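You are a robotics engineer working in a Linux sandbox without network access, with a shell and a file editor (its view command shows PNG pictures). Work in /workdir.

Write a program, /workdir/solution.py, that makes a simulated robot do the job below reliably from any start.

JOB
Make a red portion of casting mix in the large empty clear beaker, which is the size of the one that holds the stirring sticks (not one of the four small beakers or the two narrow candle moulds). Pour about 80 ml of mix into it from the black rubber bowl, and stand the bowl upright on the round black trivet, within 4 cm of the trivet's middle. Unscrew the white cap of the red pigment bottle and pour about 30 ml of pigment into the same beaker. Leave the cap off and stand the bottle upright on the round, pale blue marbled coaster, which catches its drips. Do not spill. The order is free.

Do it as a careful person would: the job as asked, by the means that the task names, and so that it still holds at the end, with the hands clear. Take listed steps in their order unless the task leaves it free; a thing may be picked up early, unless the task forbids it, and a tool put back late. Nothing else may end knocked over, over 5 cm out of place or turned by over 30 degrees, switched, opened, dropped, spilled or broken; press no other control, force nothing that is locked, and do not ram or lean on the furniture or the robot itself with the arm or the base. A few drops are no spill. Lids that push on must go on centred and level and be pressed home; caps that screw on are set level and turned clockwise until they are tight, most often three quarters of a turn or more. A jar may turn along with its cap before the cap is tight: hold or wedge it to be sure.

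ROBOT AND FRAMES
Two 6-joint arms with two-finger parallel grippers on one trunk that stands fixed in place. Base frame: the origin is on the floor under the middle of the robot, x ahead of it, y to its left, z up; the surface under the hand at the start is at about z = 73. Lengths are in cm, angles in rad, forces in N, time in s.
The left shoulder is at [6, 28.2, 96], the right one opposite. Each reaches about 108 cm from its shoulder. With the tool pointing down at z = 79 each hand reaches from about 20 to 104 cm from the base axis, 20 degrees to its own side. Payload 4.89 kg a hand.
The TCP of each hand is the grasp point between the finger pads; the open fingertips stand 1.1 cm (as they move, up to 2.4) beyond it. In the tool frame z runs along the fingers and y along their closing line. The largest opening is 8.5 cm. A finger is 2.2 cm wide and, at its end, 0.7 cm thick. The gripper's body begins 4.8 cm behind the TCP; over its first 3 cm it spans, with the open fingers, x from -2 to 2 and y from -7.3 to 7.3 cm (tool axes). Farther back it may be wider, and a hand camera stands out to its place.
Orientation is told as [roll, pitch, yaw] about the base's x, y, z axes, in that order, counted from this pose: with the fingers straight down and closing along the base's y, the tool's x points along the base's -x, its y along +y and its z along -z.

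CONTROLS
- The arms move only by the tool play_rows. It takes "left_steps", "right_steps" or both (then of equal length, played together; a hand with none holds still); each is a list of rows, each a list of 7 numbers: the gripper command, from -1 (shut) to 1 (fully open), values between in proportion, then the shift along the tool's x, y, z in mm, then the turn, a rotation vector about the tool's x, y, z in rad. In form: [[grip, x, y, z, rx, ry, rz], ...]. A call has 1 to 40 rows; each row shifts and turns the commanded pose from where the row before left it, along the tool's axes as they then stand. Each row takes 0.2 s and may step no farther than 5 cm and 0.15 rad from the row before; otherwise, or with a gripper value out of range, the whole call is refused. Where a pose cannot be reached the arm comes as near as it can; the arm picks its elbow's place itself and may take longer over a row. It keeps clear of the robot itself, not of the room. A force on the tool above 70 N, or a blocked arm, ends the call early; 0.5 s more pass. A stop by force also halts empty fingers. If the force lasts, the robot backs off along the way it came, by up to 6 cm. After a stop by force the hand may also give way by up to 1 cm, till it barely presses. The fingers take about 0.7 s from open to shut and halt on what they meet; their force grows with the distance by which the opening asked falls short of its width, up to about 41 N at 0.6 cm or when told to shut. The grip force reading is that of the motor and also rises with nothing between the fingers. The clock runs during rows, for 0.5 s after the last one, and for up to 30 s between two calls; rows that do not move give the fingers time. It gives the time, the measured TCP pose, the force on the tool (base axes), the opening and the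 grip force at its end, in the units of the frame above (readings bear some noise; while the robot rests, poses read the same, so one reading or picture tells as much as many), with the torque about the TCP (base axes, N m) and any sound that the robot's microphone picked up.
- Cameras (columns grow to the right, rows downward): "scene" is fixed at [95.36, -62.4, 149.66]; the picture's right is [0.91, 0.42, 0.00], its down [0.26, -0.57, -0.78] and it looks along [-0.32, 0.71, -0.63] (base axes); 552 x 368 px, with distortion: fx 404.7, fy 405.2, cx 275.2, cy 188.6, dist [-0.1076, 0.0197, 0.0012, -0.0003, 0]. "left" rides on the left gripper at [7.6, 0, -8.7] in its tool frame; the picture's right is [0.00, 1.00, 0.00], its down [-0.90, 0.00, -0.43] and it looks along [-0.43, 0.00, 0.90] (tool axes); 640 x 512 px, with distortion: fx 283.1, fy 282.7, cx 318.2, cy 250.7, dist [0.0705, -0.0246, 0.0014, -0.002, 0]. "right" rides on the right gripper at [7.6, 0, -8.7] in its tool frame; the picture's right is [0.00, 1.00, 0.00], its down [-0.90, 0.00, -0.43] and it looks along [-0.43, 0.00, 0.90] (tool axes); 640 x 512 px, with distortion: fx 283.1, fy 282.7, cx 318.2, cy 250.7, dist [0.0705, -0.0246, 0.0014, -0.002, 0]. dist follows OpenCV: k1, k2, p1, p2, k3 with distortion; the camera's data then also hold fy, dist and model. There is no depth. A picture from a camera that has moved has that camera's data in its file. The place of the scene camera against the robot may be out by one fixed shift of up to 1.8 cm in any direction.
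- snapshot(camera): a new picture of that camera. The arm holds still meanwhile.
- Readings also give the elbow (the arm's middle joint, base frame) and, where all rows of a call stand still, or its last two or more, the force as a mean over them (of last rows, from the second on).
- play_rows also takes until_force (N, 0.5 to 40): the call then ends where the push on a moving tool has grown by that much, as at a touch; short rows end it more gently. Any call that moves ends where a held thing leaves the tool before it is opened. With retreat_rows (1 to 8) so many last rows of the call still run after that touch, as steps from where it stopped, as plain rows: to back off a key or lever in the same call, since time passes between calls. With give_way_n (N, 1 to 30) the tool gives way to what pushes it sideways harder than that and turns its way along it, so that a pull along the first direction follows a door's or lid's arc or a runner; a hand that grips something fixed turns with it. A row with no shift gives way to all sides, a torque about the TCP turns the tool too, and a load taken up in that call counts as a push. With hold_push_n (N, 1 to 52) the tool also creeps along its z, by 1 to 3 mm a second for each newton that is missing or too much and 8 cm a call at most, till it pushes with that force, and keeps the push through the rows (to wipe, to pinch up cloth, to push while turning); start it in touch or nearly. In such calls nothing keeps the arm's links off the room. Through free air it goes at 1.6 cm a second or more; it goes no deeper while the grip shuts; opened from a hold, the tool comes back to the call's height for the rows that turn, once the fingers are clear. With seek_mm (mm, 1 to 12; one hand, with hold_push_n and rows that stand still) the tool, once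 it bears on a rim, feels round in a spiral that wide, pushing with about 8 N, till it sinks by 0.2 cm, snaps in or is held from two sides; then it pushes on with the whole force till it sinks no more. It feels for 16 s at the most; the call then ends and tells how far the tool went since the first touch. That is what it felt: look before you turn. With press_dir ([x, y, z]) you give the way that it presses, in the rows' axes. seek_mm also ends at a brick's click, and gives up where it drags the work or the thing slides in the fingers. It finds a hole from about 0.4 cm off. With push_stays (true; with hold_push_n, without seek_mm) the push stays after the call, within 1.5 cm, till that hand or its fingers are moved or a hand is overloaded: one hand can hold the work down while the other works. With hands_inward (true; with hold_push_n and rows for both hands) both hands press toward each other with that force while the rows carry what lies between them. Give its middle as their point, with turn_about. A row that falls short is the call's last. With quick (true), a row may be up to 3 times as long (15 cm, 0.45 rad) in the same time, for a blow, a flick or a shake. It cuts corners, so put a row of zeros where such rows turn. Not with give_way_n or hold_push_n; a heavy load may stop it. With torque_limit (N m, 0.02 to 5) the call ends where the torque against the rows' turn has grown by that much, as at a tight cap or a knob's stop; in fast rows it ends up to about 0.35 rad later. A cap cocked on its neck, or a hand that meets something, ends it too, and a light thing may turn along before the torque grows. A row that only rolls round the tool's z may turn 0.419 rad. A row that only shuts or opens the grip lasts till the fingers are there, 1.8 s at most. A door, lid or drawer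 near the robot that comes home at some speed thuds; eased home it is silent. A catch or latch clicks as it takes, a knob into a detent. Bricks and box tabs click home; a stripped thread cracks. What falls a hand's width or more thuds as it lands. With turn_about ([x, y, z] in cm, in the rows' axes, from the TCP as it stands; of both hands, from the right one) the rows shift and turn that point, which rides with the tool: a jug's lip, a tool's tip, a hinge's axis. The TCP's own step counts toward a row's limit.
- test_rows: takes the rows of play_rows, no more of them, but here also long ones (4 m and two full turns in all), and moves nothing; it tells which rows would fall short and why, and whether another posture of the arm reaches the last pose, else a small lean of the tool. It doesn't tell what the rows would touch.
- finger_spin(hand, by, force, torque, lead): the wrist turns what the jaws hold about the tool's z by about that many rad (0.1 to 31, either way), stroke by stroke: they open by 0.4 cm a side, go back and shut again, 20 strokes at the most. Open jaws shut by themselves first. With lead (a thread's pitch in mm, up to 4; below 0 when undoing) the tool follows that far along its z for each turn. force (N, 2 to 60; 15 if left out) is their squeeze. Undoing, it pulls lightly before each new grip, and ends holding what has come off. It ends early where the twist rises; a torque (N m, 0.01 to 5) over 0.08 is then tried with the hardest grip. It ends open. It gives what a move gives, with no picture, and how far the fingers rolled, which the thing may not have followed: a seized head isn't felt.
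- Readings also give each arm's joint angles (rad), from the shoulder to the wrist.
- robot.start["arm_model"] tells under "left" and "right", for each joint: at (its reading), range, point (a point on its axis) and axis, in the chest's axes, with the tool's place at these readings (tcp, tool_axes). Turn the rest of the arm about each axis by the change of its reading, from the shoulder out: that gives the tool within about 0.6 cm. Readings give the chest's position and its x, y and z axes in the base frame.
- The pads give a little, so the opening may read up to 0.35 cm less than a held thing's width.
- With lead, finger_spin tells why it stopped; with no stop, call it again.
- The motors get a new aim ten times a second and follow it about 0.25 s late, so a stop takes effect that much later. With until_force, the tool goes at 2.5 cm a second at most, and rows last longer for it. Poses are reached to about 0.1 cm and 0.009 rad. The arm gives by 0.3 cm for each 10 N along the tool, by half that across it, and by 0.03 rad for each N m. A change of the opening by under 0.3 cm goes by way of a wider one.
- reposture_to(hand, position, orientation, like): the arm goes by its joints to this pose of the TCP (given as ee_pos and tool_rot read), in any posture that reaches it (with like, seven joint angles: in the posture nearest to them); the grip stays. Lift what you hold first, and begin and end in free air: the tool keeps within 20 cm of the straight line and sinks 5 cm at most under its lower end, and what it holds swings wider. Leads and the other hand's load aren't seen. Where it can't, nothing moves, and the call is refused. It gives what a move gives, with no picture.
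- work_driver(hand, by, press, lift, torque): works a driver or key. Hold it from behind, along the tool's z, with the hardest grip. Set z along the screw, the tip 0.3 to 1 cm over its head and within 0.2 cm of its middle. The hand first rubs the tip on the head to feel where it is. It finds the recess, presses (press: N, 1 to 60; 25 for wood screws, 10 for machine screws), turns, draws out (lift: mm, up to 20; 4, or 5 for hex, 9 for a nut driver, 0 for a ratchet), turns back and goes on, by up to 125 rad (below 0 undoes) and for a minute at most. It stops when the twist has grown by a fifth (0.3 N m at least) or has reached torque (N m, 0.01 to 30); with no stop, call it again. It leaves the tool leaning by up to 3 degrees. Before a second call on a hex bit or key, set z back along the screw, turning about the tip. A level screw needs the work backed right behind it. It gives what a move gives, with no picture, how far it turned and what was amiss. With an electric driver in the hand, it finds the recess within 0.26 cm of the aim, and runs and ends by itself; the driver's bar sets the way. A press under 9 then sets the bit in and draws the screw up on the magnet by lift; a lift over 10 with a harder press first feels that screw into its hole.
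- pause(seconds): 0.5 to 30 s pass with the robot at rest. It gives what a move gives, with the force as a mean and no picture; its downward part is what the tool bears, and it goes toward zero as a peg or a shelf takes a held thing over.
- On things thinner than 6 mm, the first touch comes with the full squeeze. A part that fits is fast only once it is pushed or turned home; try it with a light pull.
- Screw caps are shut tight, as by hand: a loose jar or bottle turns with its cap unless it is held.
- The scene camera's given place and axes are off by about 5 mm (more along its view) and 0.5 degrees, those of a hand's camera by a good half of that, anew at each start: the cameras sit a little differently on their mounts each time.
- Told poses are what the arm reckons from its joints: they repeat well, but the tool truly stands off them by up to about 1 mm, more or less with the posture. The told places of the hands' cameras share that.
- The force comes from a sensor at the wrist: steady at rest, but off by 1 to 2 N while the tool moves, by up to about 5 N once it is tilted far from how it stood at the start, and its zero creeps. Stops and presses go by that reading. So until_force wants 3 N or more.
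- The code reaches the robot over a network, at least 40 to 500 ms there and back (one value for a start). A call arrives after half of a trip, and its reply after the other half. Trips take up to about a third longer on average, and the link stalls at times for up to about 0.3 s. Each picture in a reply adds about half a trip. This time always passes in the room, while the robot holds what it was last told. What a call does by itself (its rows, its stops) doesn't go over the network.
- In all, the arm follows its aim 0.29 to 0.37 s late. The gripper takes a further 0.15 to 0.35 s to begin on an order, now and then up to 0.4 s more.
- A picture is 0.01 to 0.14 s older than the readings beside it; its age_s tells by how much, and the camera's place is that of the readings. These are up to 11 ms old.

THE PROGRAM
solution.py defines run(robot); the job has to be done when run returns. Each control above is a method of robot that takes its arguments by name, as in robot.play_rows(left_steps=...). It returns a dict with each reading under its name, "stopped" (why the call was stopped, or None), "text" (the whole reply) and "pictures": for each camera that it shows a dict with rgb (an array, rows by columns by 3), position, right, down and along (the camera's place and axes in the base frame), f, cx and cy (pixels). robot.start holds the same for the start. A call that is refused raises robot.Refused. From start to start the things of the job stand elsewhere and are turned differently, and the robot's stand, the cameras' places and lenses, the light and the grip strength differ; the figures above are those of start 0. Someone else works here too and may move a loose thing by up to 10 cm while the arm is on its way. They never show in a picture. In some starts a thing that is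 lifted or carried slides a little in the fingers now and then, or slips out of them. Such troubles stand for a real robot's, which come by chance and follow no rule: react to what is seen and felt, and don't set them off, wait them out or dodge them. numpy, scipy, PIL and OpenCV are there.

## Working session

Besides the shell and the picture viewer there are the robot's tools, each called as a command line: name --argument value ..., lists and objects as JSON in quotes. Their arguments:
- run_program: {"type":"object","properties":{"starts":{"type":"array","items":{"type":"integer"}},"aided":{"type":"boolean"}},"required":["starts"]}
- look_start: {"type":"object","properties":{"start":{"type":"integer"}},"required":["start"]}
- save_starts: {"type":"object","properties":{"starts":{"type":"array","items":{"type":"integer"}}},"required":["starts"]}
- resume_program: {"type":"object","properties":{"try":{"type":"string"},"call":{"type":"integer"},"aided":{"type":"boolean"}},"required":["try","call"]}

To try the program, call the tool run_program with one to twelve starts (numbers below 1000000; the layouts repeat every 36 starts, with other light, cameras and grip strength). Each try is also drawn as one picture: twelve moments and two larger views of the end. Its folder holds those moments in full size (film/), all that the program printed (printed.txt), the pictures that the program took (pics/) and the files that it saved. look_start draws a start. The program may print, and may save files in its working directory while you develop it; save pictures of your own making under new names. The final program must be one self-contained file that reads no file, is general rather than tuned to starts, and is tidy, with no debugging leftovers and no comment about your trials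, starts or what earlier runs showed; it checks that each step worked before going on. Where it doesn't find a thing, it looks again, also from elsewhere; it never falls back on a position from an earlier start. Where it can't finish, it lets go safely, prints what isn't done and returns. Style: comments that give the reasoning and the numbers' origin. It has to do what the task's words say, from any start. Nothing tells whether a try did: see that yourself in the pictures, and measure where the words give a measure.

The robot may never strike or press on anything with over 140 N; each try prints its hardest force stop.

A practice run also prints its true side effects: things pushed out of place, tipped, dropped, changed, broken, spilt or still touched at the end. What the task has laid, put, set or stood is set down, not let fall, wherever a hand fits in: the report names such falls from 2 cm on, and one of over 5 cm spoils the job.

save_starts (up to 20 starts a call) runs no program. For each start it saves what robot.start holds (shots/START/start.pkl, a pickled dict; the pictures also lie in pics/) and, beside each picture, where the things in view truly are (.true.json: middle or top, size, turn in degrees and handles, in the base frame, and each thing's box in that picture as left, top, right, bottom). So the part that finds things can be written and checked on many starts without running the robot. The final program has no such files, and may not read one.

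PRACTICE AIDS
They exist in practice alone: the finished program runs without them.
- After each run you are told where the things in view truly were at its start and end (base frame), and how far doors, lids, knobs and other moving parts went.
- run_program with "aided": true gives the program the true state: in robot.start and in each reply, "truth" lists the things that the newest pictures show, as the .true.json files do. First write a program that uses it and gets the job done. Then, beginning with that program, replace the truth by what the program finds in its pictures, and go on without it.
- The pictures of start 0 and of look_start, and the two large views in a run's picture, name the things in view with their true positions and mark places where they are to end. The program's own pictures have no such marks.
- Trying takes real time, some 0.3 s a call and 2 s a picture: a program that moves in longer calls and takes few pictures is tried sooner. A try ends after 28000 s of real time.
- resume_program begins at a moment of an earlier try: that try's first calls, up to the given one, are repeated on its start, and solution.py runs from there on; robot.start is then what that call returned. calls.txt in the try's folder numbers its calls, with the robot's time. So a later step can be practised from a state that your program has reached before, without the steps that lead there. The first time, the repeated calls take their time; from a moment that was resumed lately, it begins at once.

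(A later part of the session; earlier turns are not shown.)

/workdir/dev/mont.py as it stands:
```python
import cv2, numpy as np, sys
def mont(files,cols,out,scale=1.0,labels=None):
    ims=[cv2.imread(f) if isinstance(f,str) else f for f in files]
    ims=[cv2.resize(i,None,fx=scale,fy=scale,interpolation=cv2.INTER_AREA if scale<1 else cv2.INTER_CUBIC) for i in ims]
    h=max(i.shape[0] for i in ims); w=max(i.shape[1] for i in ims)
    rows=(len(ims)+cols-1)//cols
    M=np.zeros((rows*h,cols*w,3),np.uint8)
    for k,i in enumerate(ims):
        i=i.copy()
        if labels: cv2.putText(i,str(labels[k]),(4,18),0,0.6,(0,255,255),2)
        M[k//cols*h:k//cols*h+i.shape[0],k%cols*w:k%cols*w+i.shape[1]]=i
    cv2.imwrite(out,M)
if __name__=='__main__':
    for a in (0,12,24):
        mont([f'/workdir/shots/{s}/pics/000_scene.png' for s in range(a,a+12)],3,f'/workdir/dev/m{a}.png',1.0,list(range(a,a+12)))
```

resume_program --try "029_start345" --call 38

```text
start 345: the program ran to its end; ended at 72 s after 9 calls; force stops 0; side effects: mixing bowl is still touched; picture: runs/030_start345/film.png
truly, at the start (base frame, cm): rubber mixing bowl middle [87.2, -4.6, 80.3], turned -88.0 degrees; large beaker middle [56.8, 2.9, 77.9], turned -66.0 degrees; trivet top [52.5, -20.3, 74.4], turned -39.0 degrees; pigment bottle middle [80.9, 14.8, 78.0], turned -41.0 degrees; blue marbled coaster middle [96.4, 12.9, 73.5], turned -128.0 degrees; stirring stick middle [76.9, -37.5, 80.4], turned -111.0 degrees; stirring stick middle [77.8, -36.2, 80.4], turned -143.0 degrees; stirring stick middle [76.8, -38.9, 80.4], turned -81.0 degrees; stirring stick middle [79.1, -35.7, 80.4], turned -174.0 degrees; stirring stick middle [77.4, -40.3, 80.4],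 turned -50.0 degrees; stirring stick middle [80.5, -36.0, 80.4], turned 158.0 degrees; stirring stick middle [78.5, -41.1, 80.4], turned -21.0 degrees; stirring stick middle [81.7, -36.8, 80.4], turned 128.0 degrees; trivet middle [52.5, -20.3, 73.7], turned -39.0 degrees; stirring stick middle [79.9, -41.2, 80.4], turned 8.0 degrees; stirring stick middle [82.2, -38.1, 80.4], turned 99.0 degrees
truly, at the end (base frame, cm): rubber mixing bowl middle [86.9, -4.3, 87.7], turned -86.0 degrees; large beaker middle [56.8, 2.9, 77.9], turned -66.0 degrees; trivet top [52.5, -20.3, 74.4], turned -39.0 degrees; pigment bottle middle [80.9, 14.8, 78.0], turned -41.0 degrees; blue marbled coaster middle [96.4, 12.9, 73.5], turned -128.0 degrees; red pigment cap middle [80.9, 14.8, 82.5], turned -41.0 degrees; ribbed scale mat middle [87.4, -4.5, 75.8], turned -88.0 degrees; digital scale middle [84.5, -4.7, 74.3], turned -88.0 degrees; unit button middle [78.1, -0.2, 75.1], slid to -0.0 (shut 0.0, open 0.1); timer button middle [76.5, -0.6, 74.8], slid to -0.0 (shut 0.0, open 0.1); tare button middle [78.4, -9.7, 75.1], slid to -0.0 (shut 0.0, open 0.1); power button middle [76.8, -9.4, 74.8], slid to -0.0 (shut 0.0, open 0.1); steel measuring jug middle [93.8, -22.3, 79.9], turned -66.0 degrees; yellow pigment cap middle [77.0, 26.5, 82.5], turned -80.0 degrees; pigment bottle middle [77.0, 26.5, 78.0], turned -80.0 degrees; blue pigment cap middle [77.5, 36.5, 82.5], turned -95.0 degrees
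truly, parts that move: power button slides from 0 (shut) to 1 (open) mm: -0 at the start, -0 to -0 on the way, -0 at the end; tare button slides from 0 (shut) to 1 (open) mm: -0 at the start, -0 to -0 on the way, -0 at the end; timer button slides from 0 (shut) to 1 (open) mm: -0 at the start, -0 to -0 on the way, -0 at the end; unit button slides from 0 (shut) to 1 (open) mm: -0 at the start, -0 to -0 on the way, -0 at the end
0 65.2 91.14 w 0.48 grip 33.5 F [-0.2, 0.0, -5.2] T [0.2, -0.01, -0.01] None (array([-0.21, -0.03,  0.68]), array([1.6, 0.7, 0.2]))
1 66.7 91.14 w 0.48 grip 33.5 F [-0.2, -0.2, -4.6] T [0.24, -0.01, 0.0] None (array([-0.22, -0.03,  0.69]), array([1.6, 0.7, 0.3]))
2 68.4 91.14 w 0.48 grip 34.1 F [-0.3, -0.4, -4.7] T [0.26, -0.04, 0.0] None (array([-0.07, -0.03,  0.68]), array([ 1.6,  0.3, -1.1]))
3 69.9 91.14 w 0.48 grip 34.3 F [-0.3, -0.4, -4.8] T [0.27, -0.02, -0.02] None (array([-0.14, -0.03,  0.67]), array([ 1.6,  0.5, -0.4]))
```

resume_program --try "029_start345" --call 34

```text
start 345: the program ran to its end; ended at 65 s after 9 calls; force stops 0; side effects: mixing bowl is still touched; picture: runs/031_start345/film.png
truly, at the start (base frame, cm): rubber mixing bowl middle [87.2, -4.6, 80.3], turned -88.0 degrees; large beaker middle [56.8, 2.9, 77.9], turned -66.0 degrees; trivet top [52.5, -20.3, 74.4], turned -39.0 degrees; pigment bottle middle [80.9, 14.8, 78.0], turned -41.0 degrees; blue marbled coaster middle [96.4, 12.9, 73.5], turned -128.0 degrees; stirring stick middle [76.9, -37.5, 80.4], turned -111.0 degrees; stirring stick middle [77.8, -36.2, 80.4], turned -143.0 degrees; stirring stick middle [76.8, -38.9, 80.4], turned -81.0 degrees; stirring stick middle [79.1, -35.7, 80.4], turned -174.0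 degrees; stirring stick middle [77.4, -40.3, 80.4], turned -50.0 degrees; stirring stick middle [80.5, -36.0, 80.4], turned 158.0 degrees; stirring stick middle [78.5, -41.1, 80.4], turned -21.0 degrees; stirring stick middle [81.7, -36.8, 80.4], turned 128.0 degrees; trivet middle [52.5, -20.3, 73.7], turned -39.0 degrees; stirring stick middle [79.9, -41.2, 80.4], turned 8.0 degrees; stirring stick middle [82.2, -38.1, 80.4], turned 99.0 degrees
truly, at the end (base frame, cm): rubber mixing bowl middle [87.3, -4.4, 82.7], turned -86.0 degrees; large beaker middle [56.8, 2.9, 77.9], turned -66.0 degrees; trivet top [52.5, -20.3, 74.4], turned -39.0 degrees; pigment bottle middle [80.9, 14.8, 78.0], turned -41.0 degrees; blue marbled coaster middle [96.4, 12.9, 73.5], turned -128.0 degrees; ribbed scale mat middle [87.4, -4.5, 75.8], turned -88.0 degrees; digital scale middle [84.5, -4.7, 74.3], turned -88.0 degrees; unit button middle [78.1, -0.2, 75.1], slid to -0.0 (shut 0.0, open 0.1); red pigment cap middle [80.9, 14.8, 82.5], turned -41.0 degrees; timer button middle [76.5, -0.6, 74.8], slid to -0.0 (shut 0.0, open 0.1); tare button middle [78.4, -9.7, 75.1], slid to -0.0 (shut 0.0, open 0.1); power button middle [76.8, -9.4, 74.8], slid to -0.0 (shut 0.0, open 0.1); steel measuring jug middle [93.8, -22.3, 79.9], turned -66.0 degrees; yellow pigment cap middle [77.0, 26.5, 82.5], turned -80.0 degrees; pigment bottle middle [77.0, 26.5, 78.0], turned -80.0 degrees; blue pigment cap middle [77.5, 36.5, 82.5], turned -95.0 degrees
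truly, parts that move: power button slides from 0 (shut) to 1 (open) mm: -0 at the start, -0 to -0 on the way, -0 at the end; tare button slides from 0 (shut) to 1 (open) mm: -0 at the start, -0 to -0 on the way, -0 at the end; timer button slides from 0 (shut) to 1 (open) mm: -0 at the start, -0 to -0 on the way, -0 at the end; unit button slides from 0 (shut) to 1 (open) mm: -0 at the start, -0 to -0 on the way, -0 at the end
0 59.2 86.09 w 0.48 grip 33.5 F [-0.2, -0.5, -5.1] T [0.25, 0.0, -0.03] None (array([-0.14, -0.03,  0.68]), array([ 1.4,  0.4, -0.5]))
1 60.8 86.1 w 0.48 grip 33.5 F [0.0, -0.4, -4.8] T [0.27, 0.02, -0.02] None (array([-0.05, -0.03,  0.67]), array([ 1.4,  0.1, -1.3]))
2 62.3 86.1 w 0.48 grip 34.1 F [-0.4, -0.3, -5.0] T [0.24, -0.05, -0.02] None (array([-0.14, -0.05,  0.66]), array([ 1.3,  0.3, -0.4]))
3 63.8 86.1 w 0.48 grip 34.3 F [-0.4, -0.3, -5.1] T [0.24, -0.05, -0.01] None (array([-0.15, -0.04,  0.66]), array([ 1.3,  0.3, -0.3]))
```

```bash
cd /workdir; cp solution.py dev/diag_hold.py; cp dev/final_029.py solution.py; cd dev; python -c "
from mont import mont
import glob,cv2
f=sorted(glob.glob('/workdir/runs/031_*/pics/*.png'))[-4:]+sorted(glob.glob('/workdir/runs/030_*/pics/*.png'))[-4:]
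mont([cv2.convertScaleAbs(cv2.imread(x)[230:512,190:450],alpha=3) for x in f],4,'m3.png',1.5,[x[14:17]+x[-13:] for x in f])"
```

```text
(no output)
```

View /workdir/dev/m3.png

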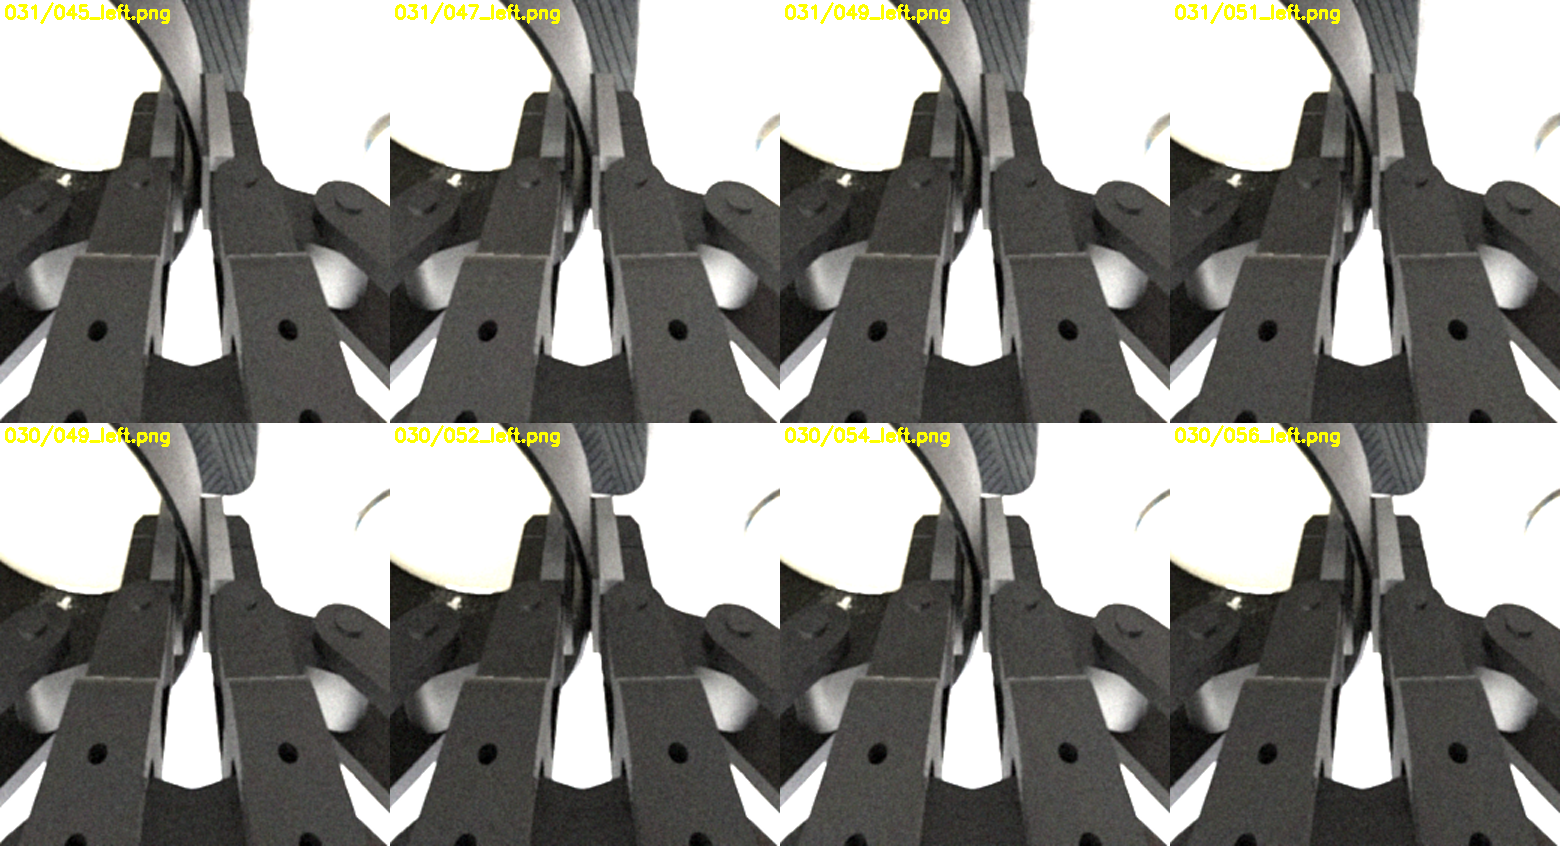

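```bash
cd /workdir && cmp solution.py dev/final_029.py && echo same && wc solution.py && ls dev/m.png dev/m2.png && ls runs | tail -20
```

```text
same
 1329  8584 66775 solution.py
dev/m.png
dev/m2.png
028_start110
028_start240
028_start257
028_start299
028_start311
028_start320
029_start324
029_start327
029_start330
029_start333
029_start336
029_start339
029_start342
029_start345
029_start348
029_start351
029_start354
029_start357
030_start345
031_start345
```

View /workdir/dev/m2.png

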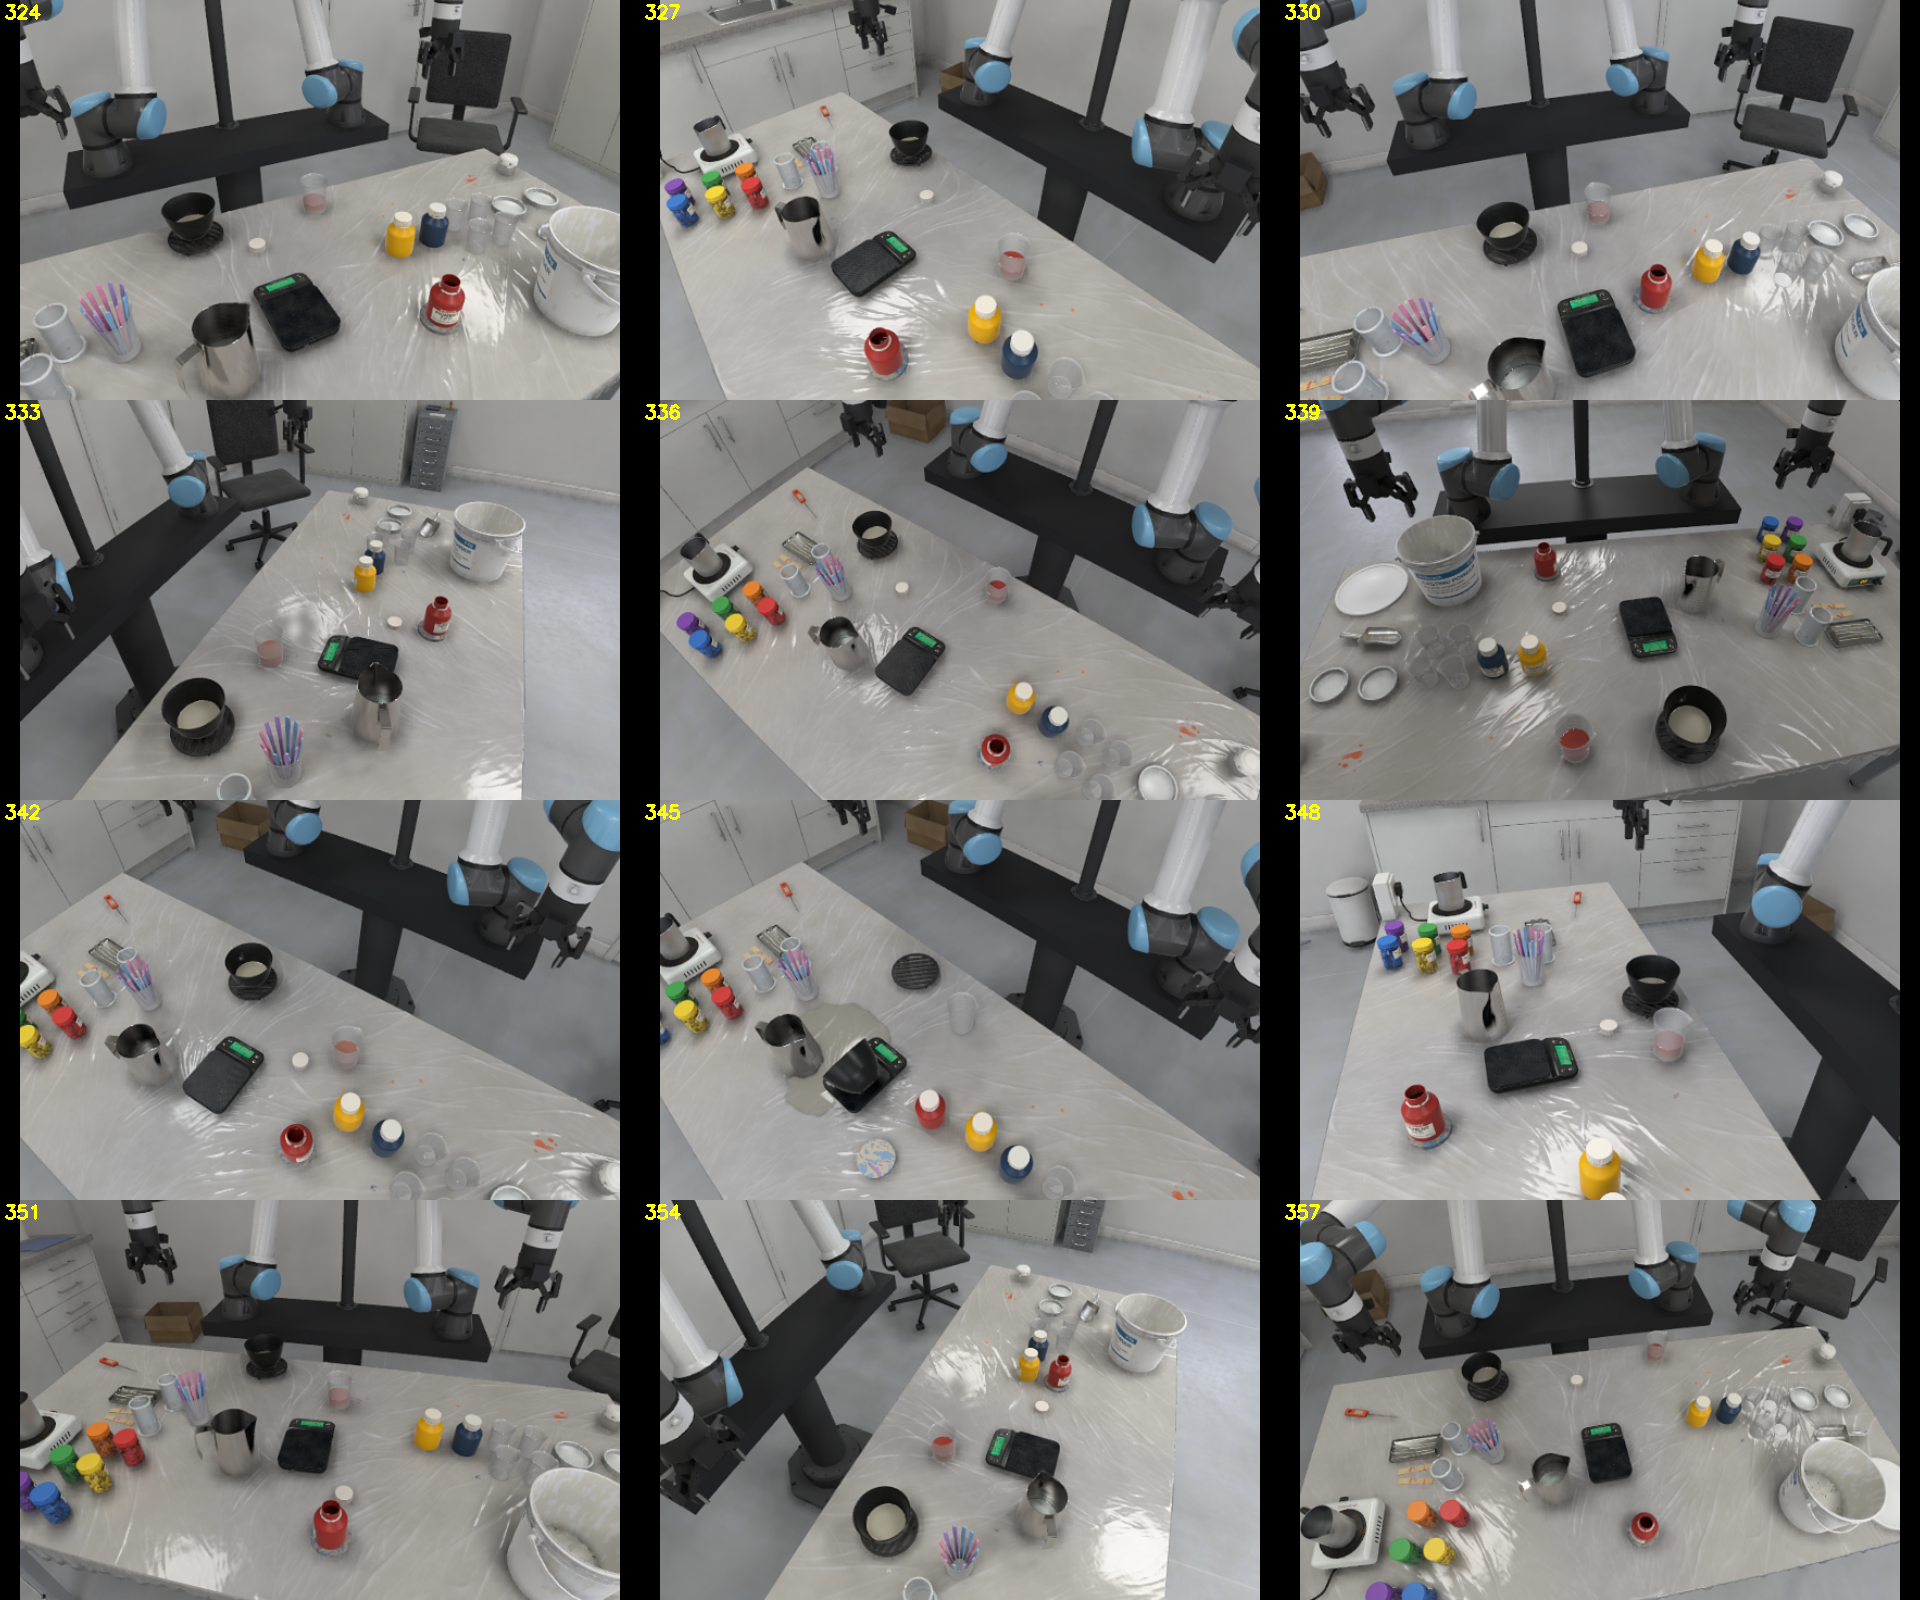

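View /workdir/dev/m.png

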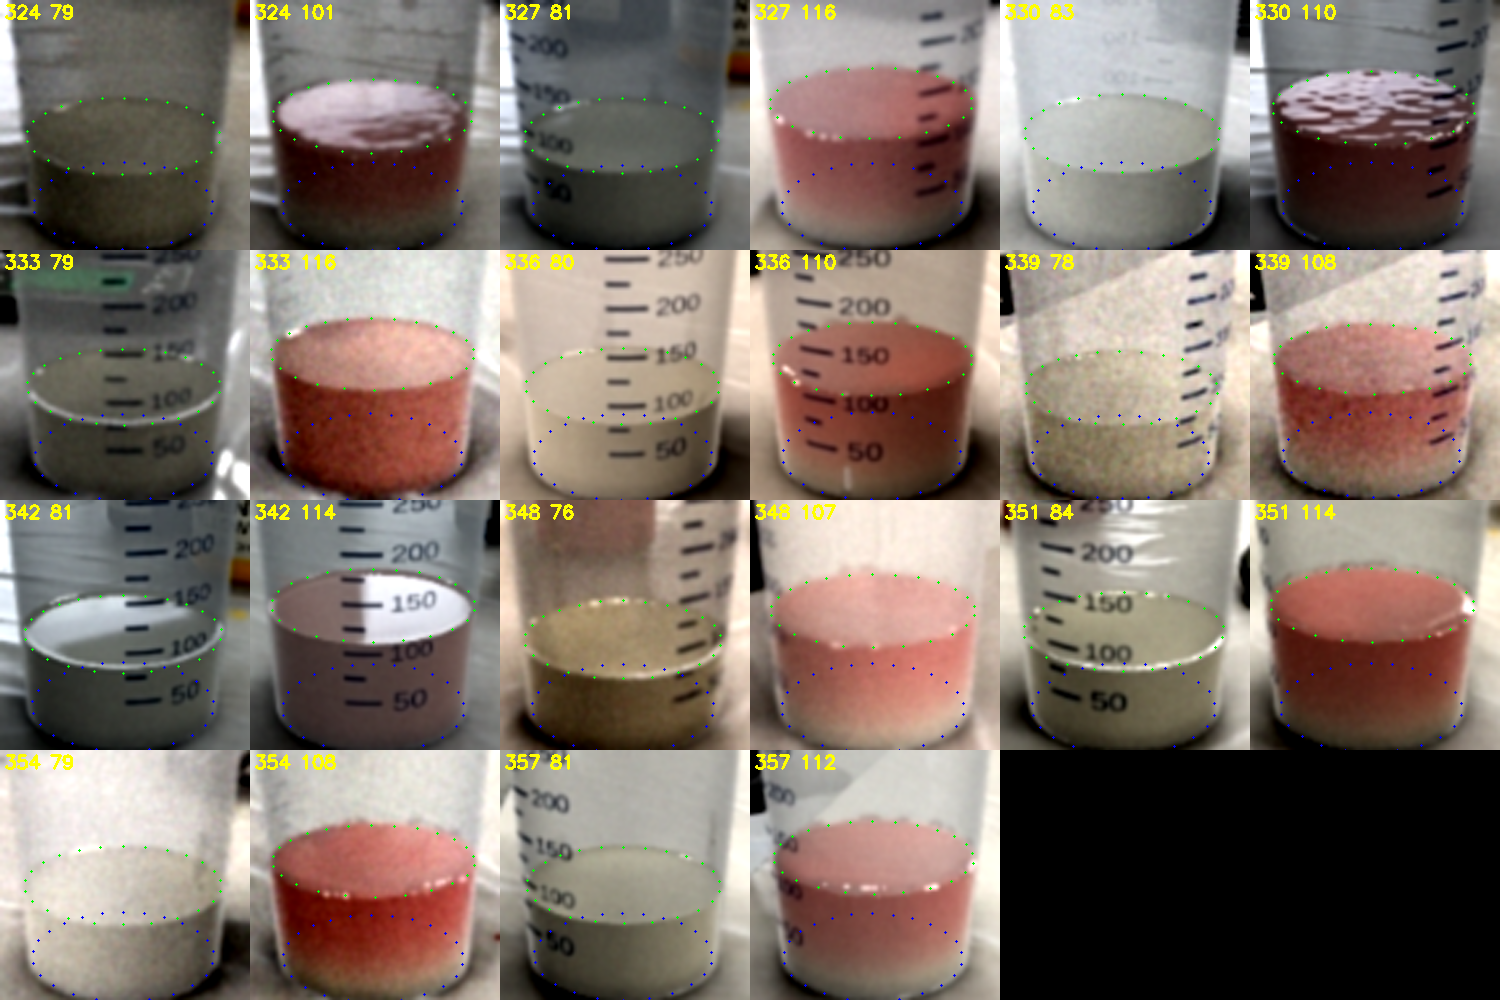

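```bash
cd /workdir && cat runs/029_start345/printed.txt; sed -n 28,50p runs/029_start345/calls.txt | cut -c1-260; ls runs/029_start345 runs/029_start345/pics | tail -40; echo; cat runs/029_start354/printed.txt; ls runs/029_start354
```

```text
Setback: a move was stopped: stopped in row 8 (left hand): the held thing left the tool; the commanded pose is now the measured one
Setback: the bowl is nowhere to be seen standing
Setback: the bowl is nowhere to be seen standing
Setback: the bowl is nowhere to be seen standing
Not done: pour 80 ml from the bowl
Not done: stand the bowl on the trivet
Not done: unscrew the cap
Not done: pour 30 ml from the bottle
Not done: stand the bottle on the coaster
28 46.0 s play_rows
29 46.1 s snapshot
30 48.8 s play_rows
31 49.0 s snapshot
32 54.0 s play_rows
33 55.5 s play_rows
34 58.1 s play_rows
35 58.3 s snapshot
36 61.0 s play_rows
37 61.2 s snapshot
38 64.0 s play_rows
39 64.2 s snapshot
40 66.8 s play_rows
41 68.6 s pause
42 70.2 s pause
43 71.4 s play_rows
44 72.8 s play_rows
45 74.5 s play_rows
46 78.9 s play_rows
47 82.1 s play_rows
48 82.2 s snapshot
49 82.5 s snapshot
50 85.2 s play_rows
161_left.json
161_left.png
162_right.json
162_right.png
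164_left.json
164_left.png
165_right.json
165_right.png
167_left.json
167_left.png
168_right.json
168_right.png
170_left.json
170_left.png
171_right.json
171_right.png
174_left.json
174_left.png
175_right.json
175_right.png
178_left.json
178_left.png
179_right.json
179_right.png
182_left.json
182_left.png
183_right.json
183_right.png
185_left.json
185_left.png
186_right.json
186_right.png
188_left.json
188_left.png
189_right.json
189_right.png
191_left.json
191_left.png
192_right.json
192_right.png

Done, with 79 ml of mix and 30 ml of pigment.
calls.txt
film
film.png
pics
printed.txt
solution.py
```

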